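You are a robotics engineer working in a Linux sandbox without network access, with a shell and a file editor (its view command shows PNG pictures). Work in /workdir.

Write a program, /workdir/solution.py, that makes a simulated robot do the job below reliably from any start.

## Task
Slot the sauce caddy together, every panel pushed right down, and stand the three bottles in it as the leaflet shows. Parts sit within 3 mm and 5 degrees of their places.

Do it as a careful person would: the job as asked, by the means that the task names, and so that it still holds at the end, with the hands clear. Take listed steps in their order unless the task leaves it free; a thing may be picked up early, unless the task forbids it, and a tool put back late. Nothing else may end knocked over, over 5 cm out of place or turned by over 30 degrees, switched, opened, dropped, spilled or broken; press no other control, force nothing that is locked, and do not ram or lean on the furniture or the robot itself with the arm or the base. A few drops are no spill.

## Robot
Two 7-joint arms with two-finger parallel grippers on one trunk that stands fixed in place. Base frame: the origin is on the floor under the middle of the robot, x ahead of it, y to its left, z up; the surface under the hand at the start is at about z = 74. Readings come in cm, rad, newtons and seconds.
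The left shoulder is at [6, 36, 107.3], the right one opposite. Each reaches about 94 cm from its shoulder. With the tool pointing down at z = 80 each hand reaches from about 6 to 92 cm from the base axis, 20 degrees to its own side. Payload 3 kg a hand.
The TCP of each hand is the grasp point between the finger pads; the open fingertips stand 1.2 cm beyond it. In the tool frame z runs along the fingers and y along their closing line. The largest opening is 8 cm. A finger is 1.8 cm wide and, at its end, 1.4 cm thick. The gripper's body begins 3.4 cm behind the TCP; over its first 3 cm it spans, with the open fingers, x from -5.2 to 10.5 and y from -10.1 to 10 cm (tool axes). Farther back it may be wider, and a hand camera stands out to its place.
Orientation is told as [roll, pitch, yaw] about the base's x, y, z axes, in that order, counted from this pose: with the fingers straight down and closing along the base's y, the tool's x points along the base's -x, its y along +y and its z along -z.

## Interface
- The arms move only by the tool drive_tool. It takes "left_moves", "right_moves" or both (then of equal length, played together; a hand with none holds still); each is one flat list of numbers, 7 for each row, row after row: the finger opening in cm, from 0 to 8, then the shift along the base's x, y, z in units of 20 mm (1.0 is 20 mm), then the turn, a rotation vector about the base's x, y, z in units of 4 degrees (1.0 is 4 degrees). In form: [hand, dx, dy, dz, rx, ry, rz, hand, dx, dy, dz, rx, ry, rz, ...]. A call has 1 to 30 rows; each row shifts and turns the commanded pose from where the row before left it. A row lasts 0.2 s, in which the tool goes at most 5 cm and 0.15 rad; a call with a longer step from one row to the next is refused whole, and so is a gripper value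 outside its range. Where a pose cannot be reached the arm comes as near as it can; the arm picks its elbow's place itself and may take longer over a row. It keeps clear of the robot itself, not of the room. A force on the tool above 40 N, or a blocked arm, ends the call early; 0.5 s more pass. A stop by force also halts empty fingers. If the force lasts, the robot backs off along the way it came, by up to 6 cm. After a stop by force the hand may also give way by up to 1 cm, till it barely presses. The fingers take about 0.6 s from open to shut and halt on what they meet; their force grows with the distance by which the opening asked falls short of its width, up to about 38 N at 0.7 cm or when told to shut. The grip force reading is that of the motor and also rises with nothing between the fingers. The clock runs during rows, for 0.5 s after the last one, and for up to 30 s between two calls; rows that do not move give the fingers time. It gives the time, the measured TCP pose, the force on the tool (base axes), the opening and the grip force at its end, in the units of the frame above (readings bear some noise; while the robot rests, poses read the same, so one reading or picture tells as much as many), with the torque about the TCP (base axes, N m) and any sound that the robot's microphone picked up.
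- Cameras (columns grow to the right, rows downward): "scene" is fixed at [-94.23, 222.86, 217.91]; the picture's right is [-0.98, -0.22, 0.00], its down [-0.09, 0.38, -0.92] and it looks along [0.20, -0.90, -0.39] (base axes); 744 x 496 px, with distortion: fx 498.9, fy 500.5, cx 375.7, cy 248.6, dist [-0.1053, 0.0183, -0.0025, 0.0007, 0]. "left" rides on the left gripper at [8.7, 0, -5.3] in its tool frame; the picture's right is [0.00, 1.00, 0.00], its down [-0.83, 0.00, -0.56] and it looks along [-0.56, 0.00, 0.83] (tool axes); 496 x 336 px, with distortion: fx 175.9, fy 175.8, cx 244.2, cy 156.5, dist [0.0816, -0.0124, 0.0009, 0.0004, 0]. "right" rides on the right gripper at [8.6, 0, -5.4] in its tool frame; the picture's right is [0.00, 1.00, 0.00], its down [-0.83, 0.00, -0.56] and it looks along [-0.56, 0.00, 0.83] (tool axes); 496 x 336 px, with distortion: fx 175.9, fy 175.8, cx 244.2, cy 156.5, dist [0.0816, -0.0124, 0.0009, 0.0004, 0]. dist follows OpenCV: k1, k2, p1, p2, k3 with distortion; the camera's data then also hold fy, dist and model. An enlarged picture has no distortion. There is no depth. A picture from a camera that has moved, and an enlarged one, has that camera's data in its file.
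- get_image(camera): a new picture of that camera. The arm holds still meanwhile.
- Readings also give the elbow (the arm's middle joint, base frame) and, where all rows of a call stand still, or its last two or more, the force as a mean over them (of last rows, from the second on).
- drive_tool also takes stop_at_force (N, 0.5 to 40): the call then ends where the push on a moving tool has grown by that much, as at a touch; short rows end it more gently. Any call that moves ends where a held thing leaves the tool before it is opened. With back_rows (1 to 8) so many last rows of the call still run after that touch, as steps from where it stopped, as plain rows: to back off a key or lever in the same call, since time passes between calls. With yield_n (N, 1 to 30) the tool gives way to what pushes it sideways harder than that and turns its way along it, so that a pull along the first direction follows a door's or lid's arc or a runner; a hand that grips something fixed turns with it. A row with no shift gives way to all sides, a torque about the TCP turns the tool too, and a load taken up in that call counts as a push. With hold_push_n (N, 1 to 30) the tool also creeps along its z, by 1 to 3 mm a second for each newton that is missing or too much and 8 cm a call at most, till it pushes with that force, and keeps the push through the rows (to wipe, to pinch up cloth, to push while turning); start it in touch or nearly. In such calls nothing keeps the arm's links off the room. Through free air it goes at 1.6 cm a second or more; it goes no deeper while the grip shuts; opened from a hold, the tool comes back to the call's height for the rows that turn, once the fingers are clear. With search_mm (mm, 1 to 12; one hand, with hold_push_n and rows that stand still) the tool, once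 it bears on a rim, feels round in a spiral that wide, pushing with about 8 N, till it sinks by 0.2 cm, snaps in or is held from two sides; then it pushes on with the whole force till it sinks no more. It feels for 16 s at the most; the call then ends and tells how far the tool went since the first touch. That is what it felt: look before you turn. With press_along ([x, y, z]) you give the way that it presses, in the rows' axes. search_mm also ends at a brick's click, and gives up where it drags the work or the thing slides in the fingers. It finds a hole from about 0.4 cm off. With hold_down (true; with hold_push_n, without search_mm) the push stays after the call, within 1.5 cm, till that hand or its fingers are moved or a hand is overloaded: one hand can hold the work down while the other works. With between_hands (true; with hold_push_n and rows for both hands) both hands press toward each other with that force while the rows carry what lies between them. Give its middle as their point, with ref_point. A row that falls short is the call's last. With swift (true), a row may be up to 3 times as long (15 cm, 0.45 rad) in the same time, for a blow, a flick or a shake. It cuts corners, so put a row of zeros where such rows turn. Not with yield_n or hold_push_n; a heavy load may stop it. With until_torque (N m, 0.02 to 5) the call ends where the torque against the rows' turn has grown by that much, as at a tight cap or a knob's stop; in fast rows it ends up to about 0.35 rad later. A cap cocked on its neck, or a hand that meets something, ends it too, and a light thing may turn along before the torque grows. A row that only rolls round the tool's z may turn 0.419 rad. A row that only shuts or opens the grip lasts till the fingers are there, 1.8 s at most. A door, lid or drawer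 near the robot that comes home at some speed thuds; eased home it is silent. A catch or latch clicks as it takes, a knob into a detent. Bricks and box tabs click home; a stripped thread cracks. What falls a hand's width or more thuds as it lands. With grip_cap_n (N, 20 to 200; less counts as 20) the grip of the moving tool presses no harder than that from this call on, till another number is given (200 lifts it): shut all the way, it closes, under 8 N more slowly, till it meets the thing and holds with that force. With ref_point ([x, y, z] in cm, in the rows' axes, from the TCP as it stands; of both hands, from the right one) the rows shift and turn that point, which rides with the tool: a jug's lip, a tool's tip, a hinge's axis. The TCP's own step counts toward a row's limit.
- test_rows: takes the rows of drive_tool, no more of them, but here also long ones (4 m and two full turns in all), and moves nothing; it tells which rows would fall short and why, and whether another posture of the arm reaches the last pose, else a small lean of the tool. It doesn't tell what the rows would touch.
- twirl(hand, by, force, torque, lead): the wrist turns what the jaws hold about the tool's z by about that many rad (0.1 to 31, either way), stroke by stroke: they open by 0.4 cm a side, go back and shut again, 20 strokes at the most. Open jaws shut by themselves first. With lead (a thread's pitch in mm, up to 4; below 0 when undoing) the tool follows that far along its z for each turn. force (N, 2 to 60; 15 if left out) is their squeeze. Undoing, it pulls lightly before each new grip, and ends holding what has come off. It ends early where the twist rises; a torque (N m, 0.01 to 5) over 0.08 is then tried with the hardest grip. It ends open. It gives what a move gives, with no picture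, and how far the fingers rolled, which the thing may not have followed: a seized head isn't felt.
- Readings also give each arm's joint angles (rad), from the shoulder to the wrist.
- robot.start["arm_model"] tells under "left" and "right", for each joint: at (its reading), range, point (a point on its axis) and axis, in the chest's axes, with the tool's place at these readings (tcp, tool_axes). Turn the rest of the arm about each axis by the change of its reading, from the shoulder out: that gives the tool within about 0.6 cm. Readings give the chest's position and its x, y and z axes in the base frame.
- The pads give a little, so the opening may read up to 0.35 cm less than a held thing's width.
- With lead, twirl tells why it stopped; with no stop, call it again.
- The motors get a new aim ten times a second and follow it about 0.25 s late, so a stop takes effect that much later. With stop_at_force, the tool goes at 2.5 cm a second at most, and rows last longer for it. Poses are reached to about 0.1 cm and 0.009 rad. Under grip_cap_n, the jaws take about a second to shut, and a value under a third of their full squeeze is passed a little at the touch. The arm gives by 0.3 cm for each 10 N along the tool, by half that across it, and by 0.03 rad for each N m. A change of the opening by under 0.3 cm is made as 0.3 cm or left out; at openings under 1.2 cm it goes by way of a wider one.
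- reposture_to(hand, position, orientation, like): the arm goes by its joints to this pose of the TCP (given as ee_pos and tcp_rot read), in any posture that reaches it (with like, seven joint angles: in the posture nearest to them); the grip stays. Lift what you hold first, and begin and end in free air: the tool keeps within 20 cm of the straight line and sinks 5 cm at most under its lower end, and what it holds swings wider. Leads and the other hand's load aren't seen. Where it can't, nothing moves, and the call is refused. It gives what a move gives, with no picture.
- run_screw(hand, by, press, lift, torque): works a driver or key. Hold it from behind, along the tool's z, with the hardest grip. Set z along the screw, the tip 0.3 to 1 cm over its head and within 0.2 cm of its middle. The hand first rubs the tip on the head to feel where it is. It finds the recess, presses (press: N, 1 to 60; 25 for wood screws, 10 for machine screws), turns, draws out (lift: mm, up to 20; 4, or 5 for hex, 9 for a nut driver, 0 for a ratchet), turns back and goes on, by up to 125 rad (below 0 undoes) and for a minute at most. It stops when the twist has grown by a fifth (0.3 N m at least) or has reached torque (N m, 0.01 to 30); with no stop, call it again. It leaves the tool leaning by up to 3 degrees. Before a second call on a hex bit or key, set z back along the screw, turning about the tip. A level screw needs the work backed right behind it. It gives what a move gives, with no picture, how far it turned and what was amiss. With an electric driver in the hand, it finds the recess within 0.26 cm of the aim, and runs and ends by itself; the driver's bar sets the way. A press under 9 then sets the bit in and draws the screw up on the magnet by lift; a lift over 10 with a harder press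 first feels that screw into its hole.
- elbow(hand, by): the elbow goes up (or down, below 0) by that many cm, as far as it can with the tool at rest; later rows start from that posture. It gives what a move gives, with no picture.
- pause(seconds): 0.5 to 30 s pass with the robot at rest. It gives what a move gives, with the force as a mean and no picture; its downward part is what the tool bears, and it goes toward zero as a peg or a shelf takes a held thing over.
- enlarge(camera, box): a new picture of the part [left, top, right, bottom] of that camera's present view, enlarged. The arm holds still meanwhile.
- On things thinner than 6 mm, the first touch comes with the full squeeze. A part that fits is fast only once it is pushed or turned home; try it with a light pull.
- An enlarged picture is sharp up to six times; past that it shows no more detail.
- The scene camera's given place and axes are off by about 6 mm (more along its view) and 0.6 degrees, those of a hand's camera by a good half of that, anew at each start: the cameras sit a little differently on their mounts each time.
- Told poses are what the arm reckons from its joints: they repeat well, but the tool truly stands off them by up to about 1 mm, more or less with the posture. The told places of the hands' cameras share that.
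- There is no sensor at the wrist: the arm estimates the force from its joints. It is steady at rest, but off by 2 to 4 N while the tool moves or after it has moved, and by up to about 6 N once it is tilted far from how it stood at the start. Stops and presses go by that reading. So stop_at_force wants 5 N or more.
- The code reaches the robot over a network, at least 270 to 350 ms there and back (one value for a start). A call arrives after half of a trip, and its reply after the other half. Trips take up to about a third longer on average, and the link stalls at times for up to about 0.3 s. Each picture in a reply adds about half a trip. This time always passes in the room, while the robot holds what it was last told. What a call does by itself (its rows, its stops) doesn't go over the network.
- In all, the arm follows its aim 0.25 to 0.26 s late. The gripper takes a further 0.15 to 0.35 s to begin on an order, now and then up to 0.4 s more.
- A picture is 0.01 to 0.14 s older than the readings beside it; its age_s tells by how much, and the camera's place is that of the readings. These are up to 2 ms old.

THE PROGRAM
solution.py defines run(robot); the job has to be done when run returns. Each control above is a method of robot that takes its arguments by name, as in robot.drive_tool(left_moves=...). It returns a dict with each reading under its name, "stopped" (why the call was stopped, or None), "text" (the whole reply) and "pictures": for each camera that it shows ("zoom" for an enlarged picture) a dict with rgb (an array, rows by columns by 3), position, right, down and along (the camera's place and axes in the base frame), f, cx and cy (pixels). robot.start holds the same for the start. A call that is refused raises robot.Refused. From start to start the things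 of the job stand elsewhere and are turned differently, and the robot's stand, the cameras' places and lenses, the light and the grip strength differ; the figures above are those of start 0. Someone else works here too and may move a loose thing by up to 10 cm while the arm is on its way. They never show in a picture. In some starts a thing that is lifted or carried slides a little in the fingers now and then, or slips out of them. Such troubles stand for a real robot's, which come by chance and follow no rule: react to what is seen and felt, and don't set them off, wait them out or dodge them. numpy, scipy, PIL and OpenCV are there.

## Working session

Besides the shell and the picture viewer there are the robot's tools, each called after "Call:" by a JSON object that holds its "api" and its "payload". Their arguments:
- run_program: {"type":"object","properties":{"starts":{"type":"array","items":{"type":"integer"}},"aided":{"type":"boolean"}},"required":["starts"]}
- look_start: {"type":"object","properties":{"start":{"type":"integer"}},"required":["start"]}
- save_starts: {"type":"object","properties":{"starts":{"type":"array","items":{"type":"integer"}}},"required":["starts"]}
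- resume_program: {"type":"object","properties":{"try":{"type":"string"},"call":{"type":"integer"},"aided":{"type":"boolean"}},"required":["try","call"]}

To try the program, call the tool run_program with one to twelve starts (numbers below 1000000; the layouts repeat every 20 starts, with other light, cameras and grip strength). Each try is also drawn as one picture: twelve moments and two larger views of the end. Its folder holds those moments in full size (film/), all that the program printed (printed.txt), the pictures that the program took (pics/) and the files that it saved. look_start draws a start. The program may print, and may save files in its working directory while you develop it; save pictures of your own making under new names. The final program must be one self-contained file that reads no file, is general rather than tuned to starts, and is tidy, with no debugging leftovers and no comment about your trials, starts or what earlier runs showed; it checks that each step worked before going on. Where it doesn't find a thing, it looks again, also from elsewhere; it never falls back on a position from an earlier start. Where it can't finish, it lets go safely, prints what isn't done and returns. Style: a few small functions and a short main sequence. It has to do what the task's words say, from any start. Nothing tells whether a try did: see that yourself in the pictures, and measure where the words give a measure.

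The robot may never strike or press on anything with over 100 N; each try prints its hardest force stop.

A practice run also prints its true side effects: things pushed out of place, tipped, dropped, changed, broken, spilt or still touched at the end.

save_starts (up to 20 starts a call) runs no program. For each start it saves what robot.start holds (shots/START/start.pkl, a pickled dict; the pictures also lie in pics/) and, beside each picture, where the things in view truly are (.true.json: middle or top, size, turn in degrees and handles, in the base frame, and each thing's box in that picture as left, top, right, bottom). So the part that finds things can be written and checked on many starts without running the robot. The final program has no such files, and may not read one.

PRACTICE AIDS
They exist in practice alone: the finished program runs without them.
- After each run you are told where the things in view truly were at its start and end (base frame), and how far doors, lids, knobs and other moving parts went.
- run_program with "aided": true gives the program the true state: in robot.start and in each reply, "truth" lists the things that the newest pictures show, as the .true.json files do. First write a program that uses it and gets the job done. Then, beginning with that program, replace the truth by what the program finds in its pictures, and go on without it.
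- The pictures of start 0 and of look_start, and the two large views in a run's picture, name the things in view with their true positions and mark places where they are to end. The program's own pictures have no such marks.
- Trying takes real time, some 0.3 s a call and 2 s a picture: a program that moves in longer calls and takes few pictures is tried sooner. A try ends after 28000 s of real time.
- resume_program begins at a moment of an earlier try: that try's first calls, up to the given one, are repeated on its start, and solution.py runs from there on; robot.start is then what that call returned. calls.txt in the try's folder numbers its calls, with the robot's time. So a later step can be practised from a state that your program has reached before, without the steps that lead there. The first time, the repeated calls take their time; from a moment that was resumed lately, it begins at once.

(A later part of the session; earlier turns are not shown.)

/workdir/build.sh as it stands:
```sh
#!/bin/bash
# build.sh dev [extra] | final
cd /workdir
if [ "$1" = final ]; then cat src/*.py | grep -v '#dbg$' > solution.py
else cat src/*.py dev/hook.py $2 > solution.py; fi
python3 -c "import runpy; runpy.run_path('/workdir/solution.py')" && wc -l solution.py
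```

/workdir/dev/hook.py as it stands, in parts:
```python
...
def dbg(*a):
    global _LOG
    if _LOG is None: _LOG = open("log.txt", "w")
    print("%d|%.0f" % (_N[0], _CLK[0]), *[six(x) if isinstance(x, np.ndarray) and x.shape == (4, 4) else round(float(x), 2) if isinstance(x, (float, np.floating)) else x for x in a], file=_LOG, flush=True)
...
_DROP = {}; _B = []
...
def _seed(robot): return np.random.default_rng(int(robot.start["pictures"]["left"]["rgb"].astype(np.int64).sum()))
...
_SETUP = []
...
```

Call:
{"api": "resume_program", "payload": {"try": "018_start28", "call": 79, "aided": true}}

```text
start 28: the program ran to its end; ended at 332 s after 64 calls; force stops 0; side effects: none; picture: runs/020_start28/film.png
truly, at the start (base frame, cm): caddy floor middle [57.8, 2.8, 74.7], turned -82.0 degrees; end panel middle [47.8, 41.0, 78.2], turned -88.0 degrees; divider panel middle [48.0, 31.8, 78.2], turned -88.0 degrees; divider panel middle [48.1, 27.2, 78.2], turned -88.0 degrees; end panel middle [47.9, 36.4, 78.2], turned -88.0 degrees; side rail middle [49.1, -26.0, 77.7], turned -93.0 degrees; side rail middle [55.1, -26.3, 77.7], turned -93.0 degrees; handle panel middle [63.1, -26.7, 81.5], turned -93.0 degrees; ketchup bottle middle [65.6, 27.1, 82.1], turned -88.0 degrees; mustard bottle middle [68.0, 45.3, 82.1], turned -93.0 degrees; mayonnaise bottle middle [65.4, 34.6, 82.1], turned -88.0 degrees; sauce caddy leaflet middle [88.1, 3.1, 87.3], turned -101.0 degrees; caddy divider board middle [54.4, 34.3, 75.4], turned -88.0 degrees; caddy rail board middle [59.1, -26.5, 75.2], turned -93.0 degrees
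truly, at the end (base frame, cm): caddy floor middle [57.6, 2.8, 74.7], turned -81.0 degrees; end panel middle [47.8, 41.3, 78.2], turned -89.0 degrees; divider panel middle [58.2, -0.6, 77.6], turned -81.0 degrees; divider panel middle [57.1, 6.1, 77.6], turned -81.0 degrees; end panel middle [47.9, 36.7, 78.2], turned -89.0 degrees; side rail middle [49.1, -26.0, 77.7], turned -93.0 degrees; side rail middle [55.1, -26.3, 77.7], turned -93.0 degrees; handle panel middle [63.1, -26.7, 81.5], turned -93.0 degrees; ketchup bottle middle [65.6, 27.2, 82.1], turned -89.0 degrees; mustard bottle middle [68.1, 45.4, 82.1], turned -94.0 degrees; mayonnaise bottle middle [65.4, 34.7, 82.1], turned -89.0 degrees; caddy divider board middle [54.4, 34.5, 75.4], turned -89.0 degrees; dehumidifier fan middle [68.0, -74.0, 91.0], turned to -0.0 degrees (shut 0.0, open 360.0)
truly, parts that move: dehumidifier fan turns from 0 (shut) to 360 (open) degrees: -0 at the start, -0 to -0 on the way, -0 at the end
```

```bash
cd /workdir && cut -c1-230 runs/020_start28/log.txt; cat runs/020_start28/printed.txt
```

```text
0|198 ===== divider panel
2|201    drive l 9  [47.21 -5.92 96.03] [14.67 -9.91 -0.17] F [-0.2, -0.5, -0.6] w 8.0 0.0  
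3|201   pic 0 left
5|204    drive l 6  [45.26  6.17 96.04] [ 0.   -9.8  -0.17] F [-0.4, 0.3, -1.0] w 8.0 0.2  
6|204   pic 1 left
8|207    drive l 6  [47.24 18.15 96.04] [-15.07  -9.91   0.  ] F [-2.2, -2.1, 0.6] w 8.0 0.1  
9|207   pic 2 left
11|211    drive l 9  [61.16 18.15 98.05] [-44.92  15.13  -0.23] F [0.5, 1.3, 0.4] w 8.0 0.0  
12|211   pic 3 left
14|215    drive l 9  [ 61.22   6.13 100.05] [ 0.11 20.23  0.  ] F [-0.5, 0.8, -1.3] w 8.0 0.1  
15|215   pic 4 left
17|218    drive l 7  [61.22 -5.88 98.04] [29.91 15.3   0.  ] F [-0.2, -2.4, -0.8] w 8.0 0.1  
18|218   pic 5 left
18|218   review end panel 1 0.83 0.36
18|218   review side rail 1 0.84 0.17
18|218   review side rail 1 0.9 0.22
18|218   review ketchup bottle 3 0.76 0.2
18|218   review mayonnaise bottle 2 0.76 0.11
18|218 search divider panel [55.51  7.33 75.75  5.66  0.15 90.14] 0.67 [0.67 0.5  0.49 0.4  0.36] [ 0.16 -0.09 -0.05] t90
19|218 plan divider panel left 11.81 grip [  3.1   -0.75  -1.15 180.   -90.   -90.  ] pick [ 52.32   8.16  76.52 -84.34   0.14  -0.15] place [ 46.45   2.19  99.85 -90.   -45.    -0.  ] 32 32
20|254    drive l 19  [52.43  8.29 92.87] [-84.11   0.23  -0.11] F [-1.1, -1.2, 0.9] w 4.38 0.0  
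21|255    drive l 1  [52.29  8.13 92.69] [-84.57   0.29  -0.11] F [-0.8, -0.1, 0.2] w 4.38 0.1  
22|255   pic 6 left
22|255   pick view [  55.58    7.42   76.07 -174.75   -0.7   -92.56] 0.71 true [ 0.12 -0.18 -0.27] t90
23|258    drive l 5  [52.45  8.27 81.08] [-85.08   2.69  -0.69] F [-1.3, 1.0, -0.4] w 4.38 0.0  
24|258   pic 7 left
24|258   pick view [  55.6     7.31   75.77 -174.71   -0.31  -90.49] 0.69 true [ 0.09 -0.07 -0.05] t90
25|262    drive l 4 {'stop_at_force': 8} [52.4   8.14 77.5 ] [-85.14   0.52  -0.29] F [-0.7, 0.5, -1.4] w 4.38 0.0  
26|264    drive l 5 {'stop_at_force': 6} [52.4   8.13 76.64] [-84.97   0.52  -0.11] F [-0.3, 0.2, 1.5] w 4.38 0.2  
27|266    drive l 4  [52.41  8.1  76.65] [-84.97   0.46  -0.4 ] F [-1.0, -1.1, 2.3] w 2.29 23.9  
28|266   pic 8 left
28|266   held [  1.14   3.2   -0.84 -89.58   0.06 -89.34] 0.66 true [ 0.06 -0.08 -0.04] t90
29|268    drive l 2  [52.35  8.16 79.44] [-84.91   0.69  -0.57] F [0.0, -0.4, -1.1] w 2.29 24.1  
29|268   seat inf
30|270    drive l 4  [52.34  8.17 92.73] [-84.91   0.63  -0.52] F [-0.2, -0.7, -0.1] w 2.29 24.0  
31|270   pic 9 left
31|270   held [  1.13   3.2   -0.81 -89.6    0.08 -89.81] 0.78 true [ 0.09 -0.05 -0.02] t90
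33|270 meeting 9.04 [ 46.4    2.21  99.87 -90.56 -44.9    0.4 ] [ 49.6   -2.21 103.15   0.06  -0.06  44.9 ] [  0.    0.    4.3 180.   -0.    0. ]
34|274    drive l 9  [46.41  2.22 99.83] [-90.41 -44.69   0.23] F [-0.7, -4.2, -4.8] w 2.29 23.8  
35|274   pic 10 left
35|274   held [  1.14   3.21  -0.8  -89.65   0.09 -90.04] 0.86 true [ 0.09 -0.09 -0.06] t45
36|280    drive r 15  [ 49.58  -9.32 110.14] [-0.11 -0.23 45.21] F [2.2, -1.3, -2.6] w 2.64 0.0  
37|280   pic 11 right
37|280   pick view [  49.44    0.69  100.1  -179.83   -0.25  -44.61] 0.81 true [ 0.05 -0.01 -0.1 ] t45
38|282    drive r 3  [ 49.41  -5.28 106.2 ] [ 0.29  0.23 44.52] F [1.5, -1.8, -1.3] w 2.64 0.1  
39|282   pic 12 right
39|282   pick view [  49.41    0.76  100.14 -179.52   -0.37  -45.46] 0.79 true [ 0.06 -0.05 -0.12] t45
40|285    drive r 4 {'stop_at_force': 8} [ 49.45  -3.06 103.89] [ 0.4   0.63 45.38] F [2.9, 0.4, -0.8] w 2.64 0.0  
41|287    drive r 5 {'stop_at_force': 6} [ 49.43  -2.37 103.16] [ 0.4   0.63 45.32] F [3.3, -0.5, -0.9] w 2.64 0.0  
42|289    drive r 4  [ 49.43  -2.4  103.16] [ 0.52  0.52 45.21] F [2.8, -1.3, -0.9] w 0.61 23.6  
43|291    drive l 4  [46.39  2.25 99.84] [-90.93 -44.69   0.92] F [-0.8, -2.0, -2.8] w 3.51 0.0  
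44|293    drive l 3  [ 46.4    5.05 102.62] [-90.81 -44.69   0.8 ] F [-0.4, -3.0, -2.3] w 3.51 0.0  
45|294    drive l 2  [ 46.39   9.27 106.93] [-90.87 -44.69   0.8 ] F [-0.1, -3.3, -3.0] w 3.51 0.1  
46|294   pic 13 right
46|294   held [  0.03   0.02  -4.44 179.96   0.55   0.01] 0.74 true [ 0.1  -0.04 -0.07] t45
47|300    drive l 19  [ 35.99  50.11 107.91] [-0.23  0.23 -0.29] F [-0.3, -2.3, -0.3] w 3.51 0.1  
47|300   seat 0.32
48|300   carry 5.0 5.75
49|303    drive r 8  [57.19  6.2  84.49] [ 8.31  0.29 -0.11] F [0.8, -0.2, -1.6] w 0.61 24.4  
50|303   pic 14 right
50|303   held [  0.05   0.03  -4.44 179.99   0.48   0.01] 0.82 true [ 0.12 -0.04  0.04] t0
50|303   floor [ 57.57   2.82  74.62 -80.69  -0.     0.  ] 0.78
51|305    drive r 1  [57.    6.15 82.4 ] [9.17 0.4  0.  ] F [2.1, -0.2, -1.0] w 0.61 24.5  
52|305   pic 15 right
52|305   held [  0.05   0.03  -4.44 179.95   0.48   0.01] 0.79 true [0.05 0.   0.03] t0
52|305   floor [ 57.56   2.82  74.64 -80.72  -0.     0.  ] 0.77
53|307    drive r 1  [56.99  6.2  81.37] [9.28 0.4  0.  ] F [-0.6, 0.1, -1.3] w 0.61 24.4  
53|307   aim [57.01  6.14 79.78  9.33  0.48  0.01] off [ 0.01 -0.06  1.59 -0.05  0.07  0.01]
54|310    drive r 6 {'stop_at_force': 7} [57.    6.16 79.82] [ 9.28  0.52 -0.11] F [0.6, 0.8, -1.0] w 0.61 24.1 STOP stopped in row 6 (right hand): the force on the tool changed by as much as was asked; the  
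54|310   left 0.54
55|312    drive r 4  [57.    6.16 79.82] [ 9.28  0.4  -0.11] F [0.7, 0.9, -1.2] w 1.8 0.1  
56|314    drive r 3  [57.    6.11 83.79] [ 9.28  0.4  -0.11] F [0.9, -1.0, -1.4] w 1.8 0.1  
57|316    drive r 4  [57.    6.12 83.79] [ 9.28  0.4  -0.11] F [1.1, -1.1, -1.4] w 0.0 18.9  
58|317    drive r 3  [60.04  6.65 82.88] [9.28 0.   0.23] F [1.2, -0.6, -1.0] w 0.0 18.7  
59|320    drive r 10 {'stop_at_force': 14} [59.99  6.7  82.23] [9.28 0.   0.23] F [0.7, 0.7, -2.3] w 0.0 18.3 STOP stopped in row 9 (right hand): the force on the tool changed by as much as was asked; the  
60|321    drive r 1  [60.15  6.6  84.09] [ 9.22  0.   -0.17] F [0.7, 0.9, -2.0] w 0.0 18.9  
61|323    drive r 4  [53.98  5.59 82.96] [ 9.22 -0.11 -0.11] F [0.2, -0.8, -1.2] w 0.0 18.4  
62|326    drive r 10 {'stop_at_force': 14} [53.96  5.75 82.23] [ 9.28 -0.11 -0.17] F [-1.3, 0.8, 6.1] w 0.0 18.5 STOP stopped in row 9 (right hand): the force on the tool changed by as much as was asked; the  
63|327    drive r 1  [54.04  5.52 84.12] [ 9.28 -0.11 -0.17] F [2.5, -0.7, -1.0] w 0.0 18.7  
63|327   proud [0.09 0.09]
64|332    drive r 22  [ 35.95 -50.04 107.94] [ 0.23 -0.11  0.11] F [1.7, -0.4, -2.5] w 0.0 18.7  
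64|332 real 178 s cpu 54 s
```

View /workdir/runs/020_start28/film.png

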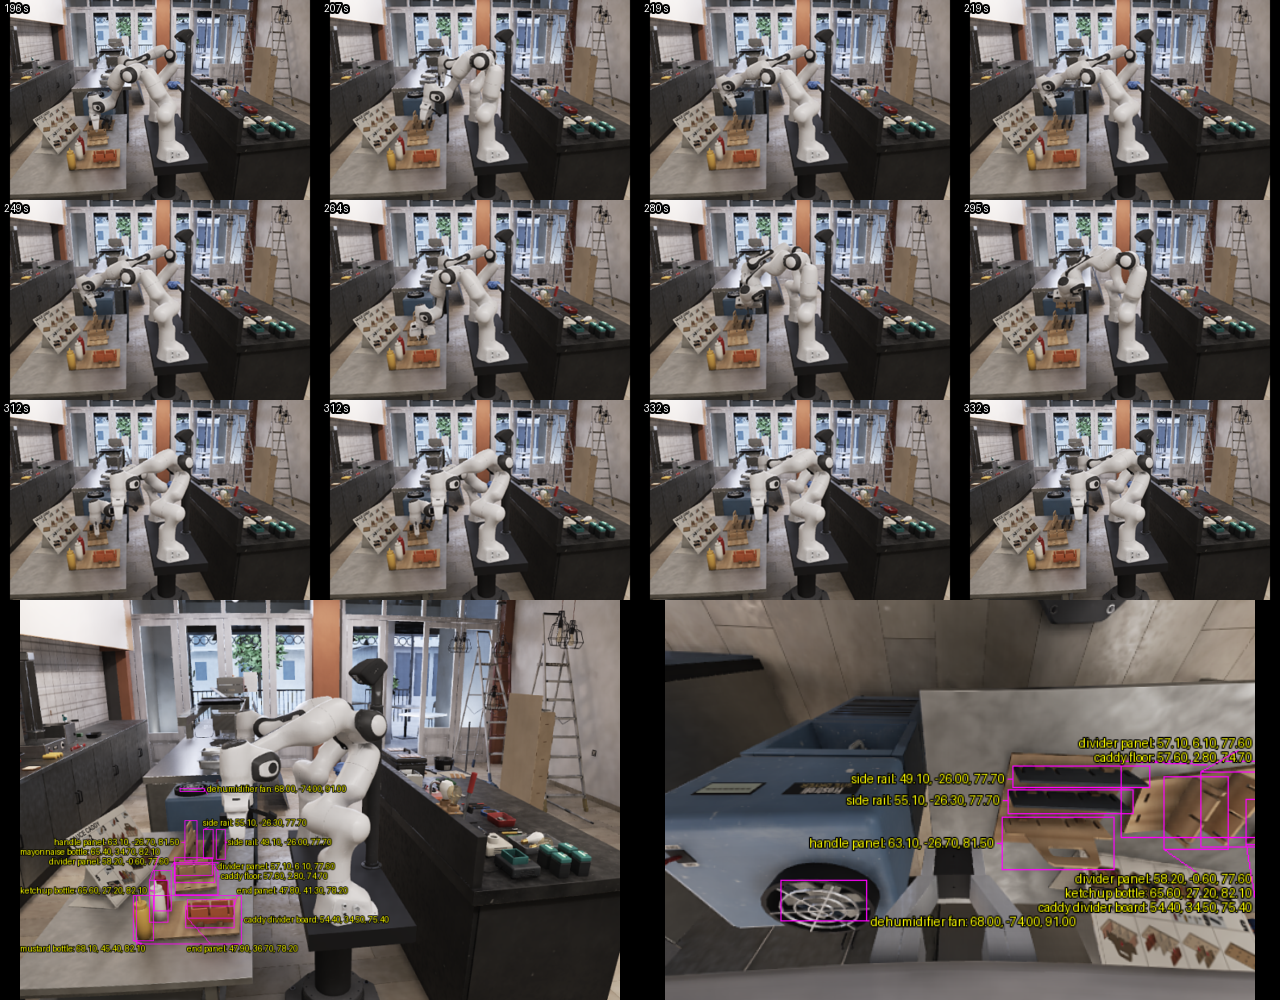

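```bash
cd /workdir && cat > dev/x_drop.py <<'EOF'

def _setup(robot):
    rng = _seed(robot); _DROP.update(part=int(rng.choice(_PARTS)), share=rng.uniform(0.05, 1), at=1e9)
_PARTS = [0, 1, 1, 2, 3, 4, 4, 5, 6, 7, 8, 9]
_SETUP.append(_setup)
_carry = carry
def carry(bench, arm, goal):
    if _DROP and bench.parts.index(arm.part) == _DROP["part"]:
        _DROP["at"] = _DROP["share"] * (norm(goal[:3, 3] - arm.aim[:3, 3]) + 4); dbg("drop", _DROP)
    _carry(bench, arm, goal)
EOF
./build.sh dev && python3 dev/digest.py 020
```

```text
1459 solution.py
##### 020_start28

0|198 divi review end panel 1 0.83 0.36 review side rail 1 0.84 0.17 review side rail 1 0.9 0.22 review ketchup bottle 3 0.76 0.2 review mayonnaise bottle 2 0.76 0.11 <divider 0.16> l c11.81 x3.1 l-90 h(1.14 -0.84 0.06|0.66) seat inf h(1.13 -0.81 0.08|0.78) meeting 9.04 [46.4 2.21 99.87 -90.56 -44.9 0.4] [49.6 -2.21 103.15 0.06 -0.06 44.9] [0 0 4.3 180 0 0.] h(1.14 -0.8 0.09|0.86) h(0.03 -4.44 0.55|0.74) seat 0.32 carry 5.0 5.75 h(0.05 -4.44 0.48|0.82) h(0.05 -4.44 0.48|0.79) L0.54 proud [0.09 0.09] real 178 s cpu 54 s
```

Call:
{"api": "run_program", "payload": {"starts": [1,2,6,8,11,12,13,14,15,17,19], "aided": true}}

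```text
start 1: the program ran to its end; ended at 854 s after 410 calls; force stops 0; side effects: none; picture: runs/021_start1/film.png
truly, at the start (base frame, cm): caddy floor middle [57.8, -9.7, 74.7], turned -92.0 degrees; end panel middle [46.5, 26.4, 78.2], turned -94.0 degrees; divider panel middle [45.8, 17.2, 78.2], turned -94.0 degrees; divider panel middle [45.5, 12.7, 78.2], turned -94.0 degrees; end panel middle [46.2, 21.8, 78.2], turned -94.0 degrees; side rail middle [48.3, -40.6, 77.7], turned -85.0 degrees; side rail middle [54.3, -40.1, 77.7], turned -85.0 degrees; handle panel middle [62.3, -39.4, 81.5], turned -85.0 degrees; ketchup bottle middle [61.8, 8.2, 82.1], turned 97.0 degrees; mustard bottle middle [59.7, 25.9, 82.1], turned -82.0 degrees; mayonnaise bottle middle [63.5, 18.3, 82.1], turned -94.0 degrees; caddy rail board middle [58.3, -39.8, 75.2], turned -85.0 degrees; caddy divider board middle [52.5, 19.1, 75.4], turned -94.0 degrees; sauce caddy leaflet middle [88.5, -4.9, 87.3], turned -101.0 degrees
truly, at the end (base frame, cm): caddy floor middle [58.0, -9.9, 74.7], turned -92.0 degrees; end panel middle [57.6, -20.1, 77.6], turned -92.0 degrees; divider panel middle [58.1, -6.5, 77.6], turned -92.0 degrees; divider panel middle [57.8, -13.3, 77.6], turned -92.0 degrees; end panel middle [58.4, 0.3, 77.6], turned -92.0 degrees; side rail middle [64.2, -10.2, 78.2], turned -92.0 degrees; side rail middle [51.8, -9.6, 78.2], turned -92.0 degrees; handle panel middle [58.0, -9.9, 82.0], turned -92.0 degrees; ketchup bottle middle [55.0, -3.0, 82.6], turned 109.0 degrees; mustard bottle middle [55.0, -9.8, 82.6], turned -54.0 degrees; mayonnaise bottle middle [54.6, -16.7, 82.6], turned -142.0 degrees; caddy rail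 board middle [58.2, -39.8, 75.2], turned -85.0 degrees
Setback: the right hand was stopped on its way.
Setback: the ketchup bottle stands 2 mm off its place.
Setback: the mayonnaise bottle stands 3 mm off its place.

start 2: the program ran to its end; ended at 1520 s after 609 calls; force stops 0; side effects: sc end1 on the floor; picture: runs/021_start2/film.png
truly, at the start (base frame, cm): caddy floor middle [59.9, 9.0, 74.7], turned -2.0 degrees; end panel middle [46.6, 41.0, 78.2], turned -89.0 degrees; divider panel middle [46.8, 31.8, 78.2], turned -89.0 degrees; divider panel middle [47.0, 27.2, 78.2], turned -89.0 degrees; end panel middle [46.7, 36.4, 78.2], turned -89.0 degrees; side rail middle [47.5, -26.3, 77.7], turned -94.0 degrees; side rail middle [53.4, -26.7, 77.7], turned -94.0 degrees; handle panel middle [61.4, -27.3, 81.5], turned -94.0 degrees; ketchup bottle middle [63.9, 24.1, 82.1], turned -99.0 degrees; mustard bottle middle [52.5, 56.3, 76.4], turned -176.0 degrees; mayonnaise bottle middle [64.3, 34.6, 82.1], turned -89.0 degrees; caddy divider board middle [53.3, 34.3, 75.4], turned -89.0 degrees; caddy rail board middle [57.4, -27.0, 75.2], turned -94.0 degrees
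truly, at the end (base frame, cm): caddy floor middle [56.5, 9.1, 74.7], turned -2.0 degrees; end panel middle [46.3, 9.4, 77.6], turned 178.0 degrees; divider panel middle [53.1, 9.1, 77.6], turned 178.0 degrees; divider panel middle [59.9, 8.9, 77.6], turned 178.0 degrees; end panel middle [43.2, 35.8, 0.3], turned -110.0 degrees; side rail middle [47.5, -26.3, 77.7], turned -94.0 degrees; side rail middle [53.4, -26.7, 77.7], turned -94.0 degrees; handle panel middle [61.4, -27.3, 81.5], turned -94.0 degrees; ketchup bottle middle [63.8, 24.3, 82.1], turned -100.0 degrees; mustard bottle middle [52.5, 56.3, 76.4], turned -176.0 degrees; mayonnaise bottle middle [64.3, 34.8, 82.1], turned -89.0 degrees; caddy divider board middle [53.3, 34.7, 75.4], turned -89.0 degrees; dehumidifier fan middle [68.0, -74.0, 91.0], turned to -0.0 degrees (shut 0.0, open 360.0)
truly, parts that move: dehumidifier fan turns from 0 (shut) to 360 (open) degrees: -0 at the start, -0 to -0 on the way, -0 at the end
Setback: the left hand does not get where it should.
Setback: the left hand was stopped on its way.
Setback: the end panel is not to be seen.
Setback: the end panel is not to be seen.
Setback: the end panel is not to be seen.
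Stopped: five tries at the end panel failed. Not done: end panel, handle panel, side rail, side rail, ketchup bottle, mustard bottle, mayonnaise bottle

start 6: the program ran to its end; ended at 1188 s after 602 calls; force stops 0; side effects: sc red is still touched; picture: runs/021_start6/film.png
truly, at the start (base frame, cm): caddy floor middle [69.6, -5.3, 74.7], turned -178.0 degrees; end panel middle [57.4, 33.3, 78.2], turned -97.0 degrees; divider panel middle [56.3, 24.1, 78.2], turned -97.0 degrees; divider panel middle [55.8, 19.6, 78.2], turned -97.0 degrees; end panel middle [56.8, 28.7, 78.2], turned -97.0 degrees; side rail middle [57.1, -29.4, 77.7], turned -101.0 degrees; side rail middle [63.0, -30.6, 77.7], turned -101.0 degrees; handle panel middle [70.9, -32.1, 81.5], turned -101.0 degrees; ketchup bottle middle [70.7, 15.1, 82.1], turned 54.0 degrees; mustard bottle middle [72.9, 34.7, 82.1], turned 89.0 degrees; mayonnaise bottle middle [74.0, 24.4, 82.1], turned -97.0 degrees; caddy divider board middle [63.0, 25.7, 75.4], turned -97.0 degrees; caddy rail board middle [66.9, -31.3, 75.2], turned -101.0 degrees; sauce caddy leaflet middle [95.2, -13.8, 87.3], turned -93.0 degrees
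truly, at the end (base frame, cm): caddy floor middle [67.9, -5.2, 74.7], turned -177.0 degrees; end panel middle [78.0, -4.7, 77.6], turned -177.0 degrees; divider panel middle [64.5, -5.4, 77.6], turned -177.0 degrees; divider panel middle [71.3, -5.1, 77.6], turned -177.0 degrees; end panel middle [57.7, -5.8, 77.6], turned -177.0 degrees; side rail middle [68.2, -11.4, 78.2], turned -177.0 degrees; side rail middle [67.5, 0.9, 78.2], turned -177.0 degrees; handle panel middle [67.9, -5.3, 82.0], turned -177.0 degrees; ketchup bottle middle [35.7, 50.4, 99.9], turned 48.0 degrees; mustard bottle middle [72.9, 34.7, 82.1], turned 89.0 degrees; mayonnaise bottle middle [74.0, 24.4, 82.1], turned -98.0 degrees
Setback: the left hand was stopped on its way.
Setback: the hands find no way to pass the end panel on.
Setback: the left hand was stopped on its way.
Setback: the left hand was stopped on its way.
Setback: the left hand was stopped on its way.
Setback: neither hand gets the ketchup bottle to its place.
Setback: the left hand was stopped on its way.
Setback: the ketchup bottle slipped out of the fingers.
Stopped: five tries at the ketchup bottle failed. Not done: ketchup bottle, mustard bottle, mayonnaise bottle

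start 8: the program ran to its end; ended at 544 s after 253 calls; force stops 0; side effects: none; picture: runs/021_start8/film.png
truly, at the start (base frame, cm): caddy floor middle [57.8, 2.8, 74.7], turned -82.0 degrees; end panel middle [47.8, 41.0, 78.2], turned -88.0 degrees; divider panel middle [48.0, 31.8, 78.2], turned -88.0 degrees; divider panel middle [48.1, 27.2, 78.2], turned -88.0 degrees; end panel middle [47.9, 36.4, 78.2], turned -88.0 degrees; side rail middle [49.1, -26.0, 77.7], turned -93.0 degrees; side rail middle [55.1, -26.3, 77.7], turned -93.0 degrees; handle panel middle [63.1, -26.7, 81.5], turned -93.0 degrees; ketchup bottle middle [65.6, 27.1, 82.1], turned -88.0 degrees; mustard bottle middle [68.0, 45.3, 82.1], turned -93.0 degrees; mayonnaise bottle middle [65.4, 34.6, 82.1], turned -88.0 degrees; caddy divider board middle [54.4, 34.3, 75.4], turned -88.0 degrees; caddy rail board middle [59.1, -26.5, 75.2], turned -93.0 degrees; sauce caddy leaflet middle [88.1, 3.1, 87.3], turned -101.0 degrees
truly, at the end (base frame, cm): caddy floor middle [57.9, 2.8, 74.7], turned -81.0 degrees; end panel middle [47.8, 41.1, 78.2], turned -89.0 degrees; divider panel middle [58.4, -0.5, 77.6], turned -81.0 degrees; divider panel middle [50.3, 18.3, 74.9], turned -78.0 degrees; end panel middle [47.9, 36.5, 78.2], turned -89.0 degrees; side rail middle [49.1, -26.0, 77.7], turned -93.0 degrees; side rail middle [55.1, -26.3, 77.7], turned -93.0 degrees; handle panel middle [63.1, -26.7, 81.5], turned -93.0 degrees; ketchup bottle middle [65.6, 27.1, 82.1], turned -89.0 degrees; mustard bottle middle [68.1, 45.3, 82.1], turned -93.0 degrees; mayonnaise bottle middle [65.4, 34.6, 82.1], turned -89.0 degrees; caddy divider board middle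 [54.4, 34.4, 75.4], turned -89.0 degrees; dehumidifier fan middle [68.0, -74.0, 91.0], turned to -0.0 degrees (shut 0.0, open 360.0)
truly, parts that move: dehumidifier fan turns from 0 (shut) to 360 (open) degrees: -0 at the start, -0 to -0 on the way, -0 at the end
Setback: the left hand was stopped on its way.
Setback: the fingers did not close on the divider panel.
Setback: the fingers did not close on the divider panel.
Setback: the fingers did not close on the divider panel.
Setback: the fingers did not close on the divider panel.
Stopped: five tries at the divider panel failed. Not done: divider panel, end panel, end panel, handle panel, side rail, side rail, ketchup bottle, mustard bottle, mayonnaise bottle

start 11: the program ran to its end; ended at 799 s after 383 calls; force stops 2, the hardest at 40 N; side effects: none; picture: runs/021_start11/film.png
truly, at the start (base frame, cm): caddy floor middle [60.0, -5.4, 74.7], turned -89.0 degrees; end panel middle [48.8, 30.7, 78.2], turned -93.0 degrees; divider panel middle [48.3, 21.5, 78.2], turned -93.0 degrees; divider panel middle [48.1, 16.9, 78.2], turned -93.0 degrees; end panel middle [48.5, 26.1, 78.2], turned -93.0 degrees; side rail middle [47.0, -33.0, 77.7], turned -105.0 degrees; side rail middle [52.8, -34.6, 77.7], turned -105.0 degrees; handle panel middle [60.6, -36.6, 81.5], turned -105.0 degrees; ketchup bottle middle [61.2, 13.1, 82.1], turned -49.0 degrees; mustard bottle middle [69.1, 34.0, 82.1], turned 147.0 degrees; mayonnaise bottle middle [65.9, 23.0, 82.1], turned -93.0 degrees; caddy divider board middle [54.9, 23.5, 75.4], turned -93.0 degrees; sauce caddy leaflet middle [86.8, -3.2, 87.3], turned -97.0 degrees; caddy rail board middle [56.7, -35.6, 75.2], turned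 -105.0 degrees
truly, at the end (base frame, cm): caddy floor middle [59.9, -5.4, 74.7], turned -88.0 degrees; end panel middle [59.4, 4.8, 77.7], turned -88.0 degrees; divider panel middle [60.1, -8.8, 77.6], turned -88.0 degrees; divider panel middle [59.7, -2.0, 77.6], turned -88.0 degrees; end panel middle [60.4, -15.6, 77.6], turned -88.0 degrees; side rail middle [66.1, -5.1, 78.2], turned -87.0 degrees; side rail middle [53.7, -5.6, 78.2], turned -87.0 degrees; handle panel middle [59.9, -5.4, 82.0], turned -87.0 degrees; ketchup bottle middle [62.2, 25.5, 77.3], turned 161.0 degrees; mustard bottle middle [69.2, 34.0, 82.1], turned 146.0 degrees; mayonnaise bottle middle [66.4, 22.9, 82.1], turned -93.0 degrees; caddy rail board middle [56.7, -35.6, 75.2], turned -105.0 degrees
Setback: the left hand was stopped on its way.
Setback: the ketchup bottle stands 3 mm off its place.
Setback: the left hand was stopped on its way.
Setback: the left hand was stopped on its way.
Setback: no grip on the lying ketchup bottle leaves the hand room.
Setback: no grip on the lying ketchup bottle leaves the hand room.
Stopped: five tries at the ketchup bottle failed. Not done: ketchup bottle, mustard bottle, mayonnaise bottle

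start 12: the program ran to its end; ended at 1151 s after 540 calls; force stops 0; side effects: none; picture: runs/021_start12/film.png
truly, at the start (base frame, cm): caddy floor middle [53.3, 5.6, 74.7], turned -88.0 degrees; end panel middle [43.6, 40.1, 78.2], turned -88.0 degrees; divider panel middle [43.9, 31.0, 78.2], turned -88.0 degrees; divider panel middle [44.1, 26.4, 78.2], turned -88.0 degrees; end panel middle [43.8, 35.5, 78.2], turned -88.0 degrees; side rail middle [42.5, -21.3, 77.7], turned -89.0 degrees; side rail middle [48.5, -21.1, 77.7], turned -89.0 degrees; handle panel middle [56.5, -21.0, 81.5], turned -89.0 degrees; ketchup bottle middle [57.5, 24.1, 82.1], turned 111.0 degrees; mustard bottle middle [53.5, 54.9, 76.4], turned -178.0 degrees; mayonnaise bottle middle [61.3, 33.9, 82.1], turned -88.0 degrees; caddy divider board middle [50.3, 33.5, 75.4], turned -88.0 degrees; caddy rail board middle [52.5, -21.1, 75.2], turned -89.0 degrees; sauce caddy leaflet middle [85.0, 9.4, 87.3], turned -89.0 degrees
truly, at the end (base frame, cm): caddy floor middle [53.4, 5.7, 74.7], turned -88.0 degrees; end panel middle [53.1, 15.9, 77.6], turned -89.0 degrees; divider panel middle [53.3, 9.1, 77.6], turned -89.0 degrees; divider panel middle [53.5, 2.3, 77.6], turned -89.0 degrees; end panel middle [53.7, -4.5, 77.6], turned -89.0 degrees; side rail middle [59.6, 5.8, 78.2], turned -89.0 degrees; side rail middle [47.2, 5.5, 78.2], turned -89.0 degrees; handle panel middle [53.4, 5.7, 82.0], turned -89.0 degrees; ketchup bottle middle [50.2, 12.5, 82.6], turned -145.0 degrees; mustard bottle middle [50.4, 5.6, 82.6], turned 57.0 degrees; mayonnaise bottle middle [61.3, 33.9, 82.1], turned -88.0 degrees; caddy divider board middle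 [50.3, 33.5, 75.4], turned -88.0 degrees; dehumidifier fan middle [63.0, -74.0, 91.0], turned to -0.0 degrees (shut 0.0, open 360.0)
truly, parts that move: dehumidifier fan turns from 0 (shut) to 360 (open) degrees: -0 at the start, -0 to -0 on the way, -0 at the end
Setback: the right hand was stopped on its way.
Setback: the ketchup bottle stands 3 mm off its place.
Setback: the ketchup bottle stands 3 mm off its place.
Setback: the ketchup bottle stands 3 mm off its place.
Setback: the ketchup bottle stands 3 mm off its place.
Setback: the left hand does not get where it should.
Setback: the mustard bottle stands 3 mm off its place.
Setback: the mustard bottle stands 3 mm off its place.
Setback: the mustard bottle stands 3 mm off its place.
Setback: the mustard bottle stands 2 mm off its place.
Stopped: five tries at the mustard bottle failed. Not done: mustard bottle, mayonnaise bottle

start 13: the program ran to its end; ended at 672 s after 345 calls; force stops 0; side effects: none; picture: runs/021_start13/film.png
truly, at the start (base frame, cm): caddy floor middle [54.9, -4.0, 74.7], turned 87.0 degrees; end panel middle [43.5, 30.9, 78.2], turned -90.0 degrees; divider panel middle [43.5, 21.7, 78.2], turned -90.0 degrees; divider panel middle [43.5, 17.1, 78.2], turned -90.0 degrees; end panel middle [43.5, 26.3, 78.2], turned -90.0 degrees; side rail middle [40.0, -30.6, 77.7], turned -114.0 degrees; side rail middle [45.5, -33.0, 77.7], turned -114.0 degrees; handle panel middle [52.8, -36.3, 81.5], turned -114.0 degrees; ketchup bottle middle [58.0, 15.8, 82.1], turned -122.0 degrees; mustard bottle middle [55.0, 46.3, 76.4], turned 1.0 degrees; mayonnaise bottle middle [61.0, 24.0, 82.1], turned -90.0 degrees; caddy rail board middle [49.1, -34.7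, 75.2], turned -114.0 degrees; sauce caddy leaflet middle [79.0, -3.9, 87.3], turned -93.0 degrees; caddy divider board middle [50.0, 24.0, 75.4], turned -90.0 degrees
truly, at the end (base frame, cm): caddy floor middle [55.1, -3.9, 74.7], turned 87.0 degrees; end panel middle [54.6, -14.1, 77.6], turned -93.0 degrees; divider panel middle [55.3, -0.5, 77.6], turned -93.0 degrees; divider panel middle [54.9, -7.3, 77.6], turned -93.0 degrees; end panel middle [55.6, 6.2, 77.6], turned -93.0 degrees; side rail middle [61.3, -4.2, 78.2], turned 87.0 degrees; side rail middle [48.9, -3.6, 78.2], turned -93.0 degrees; handle panel middle [55.1, -3.9, 82.0], turned -93.0 degrees; ketchup bottle middle [52.4, 3.0, 82.6], turned -81.0 degrees; mustard bottle middle [52.1, -3.8, 82.6], turned -66.0 degrees; mayonnaise bottle middle [51.5, -10.6, 82.6], turned -154.0 degrees; caddy rail board middle [49.0, -34.6, 75.2], turned -114.0 degrees; caddy divider board middle [50.0, 24.1, 75.4], turned -90.0 degrees
Setback: the hands find no way to pass the side rail on.

start 14: the program ran to its end; ended at 1218 s after 562 calls; force stops 0; side effects: none; picture: runs/021_start14/film.png
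truly, at the start (base frame, cm): caddy floor middle [57.5, -0.2, 74.7], turned 176.0 degrees; end panel middle [47.8, 34.6, 78.2], turned -91.0 degrees; divider panel middle [47.7, 25.4, 78.2], turned -91.0 degrees; divider panel middle [47.6, 20.8, 78.2], turned -91.0 degrees; end panel middle [47.8, 30.0, 78.2], turned -91.0 degrees; side rail middle [47.3, -26.8, 77.7], turned -93.0 degrees; side rail middle [53.3, -27.1, 77.7], turned -93.0 degrees; handle panel middle [61.3, -27.6, 81.5], turned -93.0 degrees; ketchup bottle middle [64.9, 16.9, 82.1], turned 143.0 degrees; mustard bottle middle [69.5, 38.8, 82.1], turned -172.0 degrees; mayonnaise bottle middle [65.2, 27.5, 82.1], turned -91.0 degrees; caddy divider board middle [54.2, 27.6, 75.4], turned -91.0 degrees; caddy rail board middle [57.3, -27.3, 75.2], turned -93.0 degrees
truly, at the end (base frame, cm): caddy floor middle [60.3, -1.2, 74.7], turned 178.0 degrees; end panel middle [70.5, -1.4, 77.6], turned 178.0 degrees; divider panel middle [56.9, -1.0, 77.6], turned 178.0 degrees; divider panel middle [63.7, -1.2, 77.6], turned 178.0 degrees; end panel middle [50.1, -0.8, 77.6], turned 178.0 degrees; side rail middle [60.4, 5.1, 78.2], turned 178.0 degrees; side rail middle [60.1, -7.3, 78.2], turned 178.0 degrees; handle panel middle [60.3, -1.1, 82.0], turned 178.0 degrees; ketchup bottle middle [53.5, -4.2, 82.6], turned 65.0 degrees; mustard bottle middle [60.3, -3.8, 82.6], turned -101.0 degrees; mayonnaise bottle middle [67.1, -4.4, 82.6], turned -56.0 degrees; caddy divider board middle [54.2, 27.6, 75.4], turned -91.0 degrees
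Setback: the left hand was stopped on its way.
Setback: the ketchup bottle stands 3 mm off its place.
Setback: the ketchup bottle stands 5 mm off its place.
Setback: the ketchup bottle stands 4 mm off its place.
Setback: the ketchup bottle stands 2 mm off its place.
Setback: the left hand was stopped on its way.

start 15: the program ran to its end; ended at 964 s after 464 calls; force stops 0; side effects: none; picture: runs/021_start15/film.png
truly, at the start (base frame, cm): caddy floor middle [58.9, -6.2, 74.7], turned -100.0 degrees; end panel middle [48.5, 30.9, 78.2], turned -90.0 degrees; divider panel middle [48.5, 21.7, 78.2], turned -90.0 degrees; divider panel middle [48.5, 17.1, 78.2], turned -90.0 degrees; end panel middle [48.5, 26.3, 78.2], turned -90.0 degrees; side rail middle [49.2, -35.7, 77.7], turned -89.0 degrees; side rail middle [55.2, -35.6, 77.7], turned -89.0 degrees; handle panel middle [63.2, -35.5, 81.5], turned -89.0 degrees; ketchup bottle middle [62.1, 14.2, 82.1], turned -47.0 degrees; mustard bottle middle [80.5, 41.2, 76.4], turned -61.0 degrees; mayonnaise bottle middle [66.0, 24.0, 82.1], turned -90.0 degrees; caddy divider board middle [55.0, 24.0, 75.4], turned -90.0 degrees; sauce caddy leaflet middle [87.5, -4.1, 87.3], turned -89.0 degrees; caddy rail board middle [59.2, -35.5, 75.2], turned -89.0 degrees
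truly, at the end (base frame, cm): caddy floor middle [60.1, -6.5, 74.7], turned -103.0 degrees; end panel middle [57.9, -16.5, 77.6], turned -103.0 degrees; divider panel middle [60.8, -3.2, 77.6], turned -102.0 degrees; divider panel middle [59.3, -9.8, 77.6], turned -103.0 degrees; end panel middle [62.2, 3.5, 77.6], turned -102.0 degrees; side rail middle [66.1, -7.8, 78.2], turned -103.0 degrees; side rail middle [54.0, -5.1, 78.2], turned -102.0 degrees; handle panel middle [60.1, -6.5, 82.0], turned -102.0 degrees; ketchup bottle middle [58.1, 1.0, 82.6], turned -18.0 degrees; mustard bottle middle [80.5, 41.2, 76.4], turned -61.0 degrees; mayonnaise bottle middle [66.0, 23.9, 82.1], turned -90.0 degrees; caddy rail board middle [59.0, -35.5, 75.2], turned -89.0 degrees
truly, parts that move: dehumidifier fan turns from 0 (shut) to 360 (open) degrees: -0 at the start, -0 to -0 on the way, -0 at the end
Setback: the left hand was stopped on its way.
Setback: the ketchup bottle stands 2 mm off its place.
Setback: the ketchup bottle stands 6 mm off its place.
Setback: the left hand was stopped on its way.
Setback: the right hand was stopped on its way.
Setback: the ketchup bottle stands 6 mm off its place.
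Stopped: five tries at the ketchup bottle failed. Not done: ketchup bottle, mustard bottle, mayonnaise bottle

start 17: the program ran to its end; ended at 987 s after 466 calls; force stops 0; side effects: none; picture: runs/021_start17/film.png
truly, at the start (base frame, cm): caddy floor middle [54.1, -12.2, 74.7], turned -13.0 degrees; end panel middle [48.5, 33.0, 78.2], turned -91.0 degrees; divider panel middle [48.3, 23.8, 78.2], turned -91.0 degrees; divider panel middle [48.2, 19.2, 78.2], turned -91.0 degrees; end panel middle [48.4, 28.4, 78.2], turned -91.0 degrees; side rail middle [51.6, -41.1, 77.7], turned -86.0 degrees; side rail middle [57.6, -40.7, 77.7], turned -86.0 degrees; handle panel middle [65.6, -40.2, 81.5], turned -86.0 degrees; ketchup bottle middle [65.3, 15.1, 82.1], turned 26.0 degrees; mustard bottle middle [68.0, 33.7, 82.1], turned 80.0 degrees; mayonnaise bottle middle [65.8, 25.7, 82.1], turned -91.0 degrees; caddy divider board middle [54.8, 26.0, 75.4], turned -91.0 degrees; caddy rail board middle [61.6, -40.4, 75.2], turned -86.0 degrees
truly, at the end (base frame, cm): caddy floor middle [54.1, -12.6, 74.7], turned -14.0 degrees; end panel middle [64.0, -14.9, 77.6], turned 167.0 degrees; divider panel middle [57.4, -13.3, 77.6], turned 167.0 degrees; divider panel middle [50.8, -11.8, 77.6], turned 167.0 degrees; end panel middle [44.2, -10.2, 77.6], turned 167.0 degrees; side rail middle [55.5, -6.5, 78.2], turned 166.0 degrees; side rail middle [52.7, -18.6, 78.2], turned 166.0 degrees; handle panel middle [54.1, -12.5, 82.0], turned 166.0 degrees; ketchup bottle middle [46.9, -14.1, 82.6], turned -47.0 degrees; mustard bottle middle [53.5, -15.4, 82.6], turned 23.0 degrees; mayonnaise bottle middle [60.2, -17.2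, 82.6], turned 176.0 degrees; caddy rail board middle [61.6, -40.4, 75.2], turned -87.0 degrees
truly, parts that move: dehumidifier fan turns from 0 (shut) to 360 (open) degrees: -0 at the start, -0 to -0 on the way, -0 at the end
Setback: the ketchup bottle stands 5 mm off its place.
Setback: the mayonnaise bottle stands 2 mm off its place.
Setback: the mayonnaise bottle stands 3 mm off its place.
Setback: the mayonnaise bottle stands 2 mm off its place.
Setback: the mayonnaise bottle stands 2 mm off its place.
Setback: the mayonnaise bottle stands 2 mm off its place.
Stopped: five tries at the mayonnaise bottle failed. Not done: mayonnaise bottle

start 19: the program ran to its end; ended at 917 s after 448 calls; force stops 0; side effects: none; picture: runs/021_start19/film.png
truly, at the start (base frame, cm): caddy floor middle [57.9, -11.9, 74.7], turned -78.0 degrees; end panel middle [47.2, 24.6, 78.2], turned -86.0 degrees; divider panel middle [47.8, 15.5, 78.2], turned -86.0 degrees; divider panel middle [48.2, 10.9, 78.2], turned -86.0 degrees; end panel middle [47.5, 20.1, 78.2], turned -86.0 degrees; side rail middle [46.8, -40.9, 77.7], turned -86.0 degrees; side rail middle [52.8, -40.5, 77.7], turned -86.0 degrees; handle panel middle [60.7, -40.0, 81.5], turned -86.0 degrees; ketchup bottle middle [65.7, 11.6, 82.1], turned -86.0 degrees; mustard bottle middle [63.4, 28.1, 82.1], turned -66.0 degrees; mayonnaise bottle middle [65.1, 19.0, 82.1], turned -86.0 degrees; caddy divider board middle [54.2, 18.2, 75.4], turned -86.0 degrees; caddy rail board middle [56.8, -40.3, 75.2], turned -86.0 degrees; sauce caddy leaflet middle [86.3, -8.6, 87.3], turned -89.0 degrees
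truly, at the end (base frame, cm): caddy floor middle [57.9, -11.9, 74.7], turned -78.0 degrees; end panel middle [60.0, -21.9, 77.6], turned -78.0 degrees; divider panel middle [57.2, -8.6, 77.6], turned -78.0 degrees; divider panel middle [58.6, -15.3, 77.6], turned -78.0 degrees; end panel middle [55.8, -2.0, 77.6], turned -78.0 degrees; side rail middle [63.9, -10.7, 78.2], turned -78.0 degrees; side rail middle [51.8, -13.3, 78.2], turned -78.0 degrees; handle panel middle [57.9, -11.9, 82.0], turned -78.0 degrees; ketchup bottle middle [53.3, -5.9, 82.6], turned -134.0 degrees; mustard bottle middle [54.8, -12.6, 82.6], turned -92.0 degrees; mayonnaise bottle middle [65.1, 19.1, 82.1], turned -86.0 degrees; caddy rail board middle [56.6, -40.3, 75.2], turned -87.0 degrees
truly, parts that move: dehumidifier fan turns from 0 (shut) to 360 (open) degrees: -0 at the start, -0 to -0 on the way, -0 at the end
Setback: the ketchup bottle stands 2 mm off its place.
Setback: the mustard bottle stands 2 mm off its place.
Setback: the mustard bottle stands 3 mm off its place.
Setback: the mustard bottle stands 3 mm off its place.
Setback: the mustard bottle stands 2 mm off its place.
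Setback: the mustard bottle stands 2 mm off its place.
Stopped: five tries at the mustard bottle failed. Not done: mustard bottle, mayonnaise bottle
```

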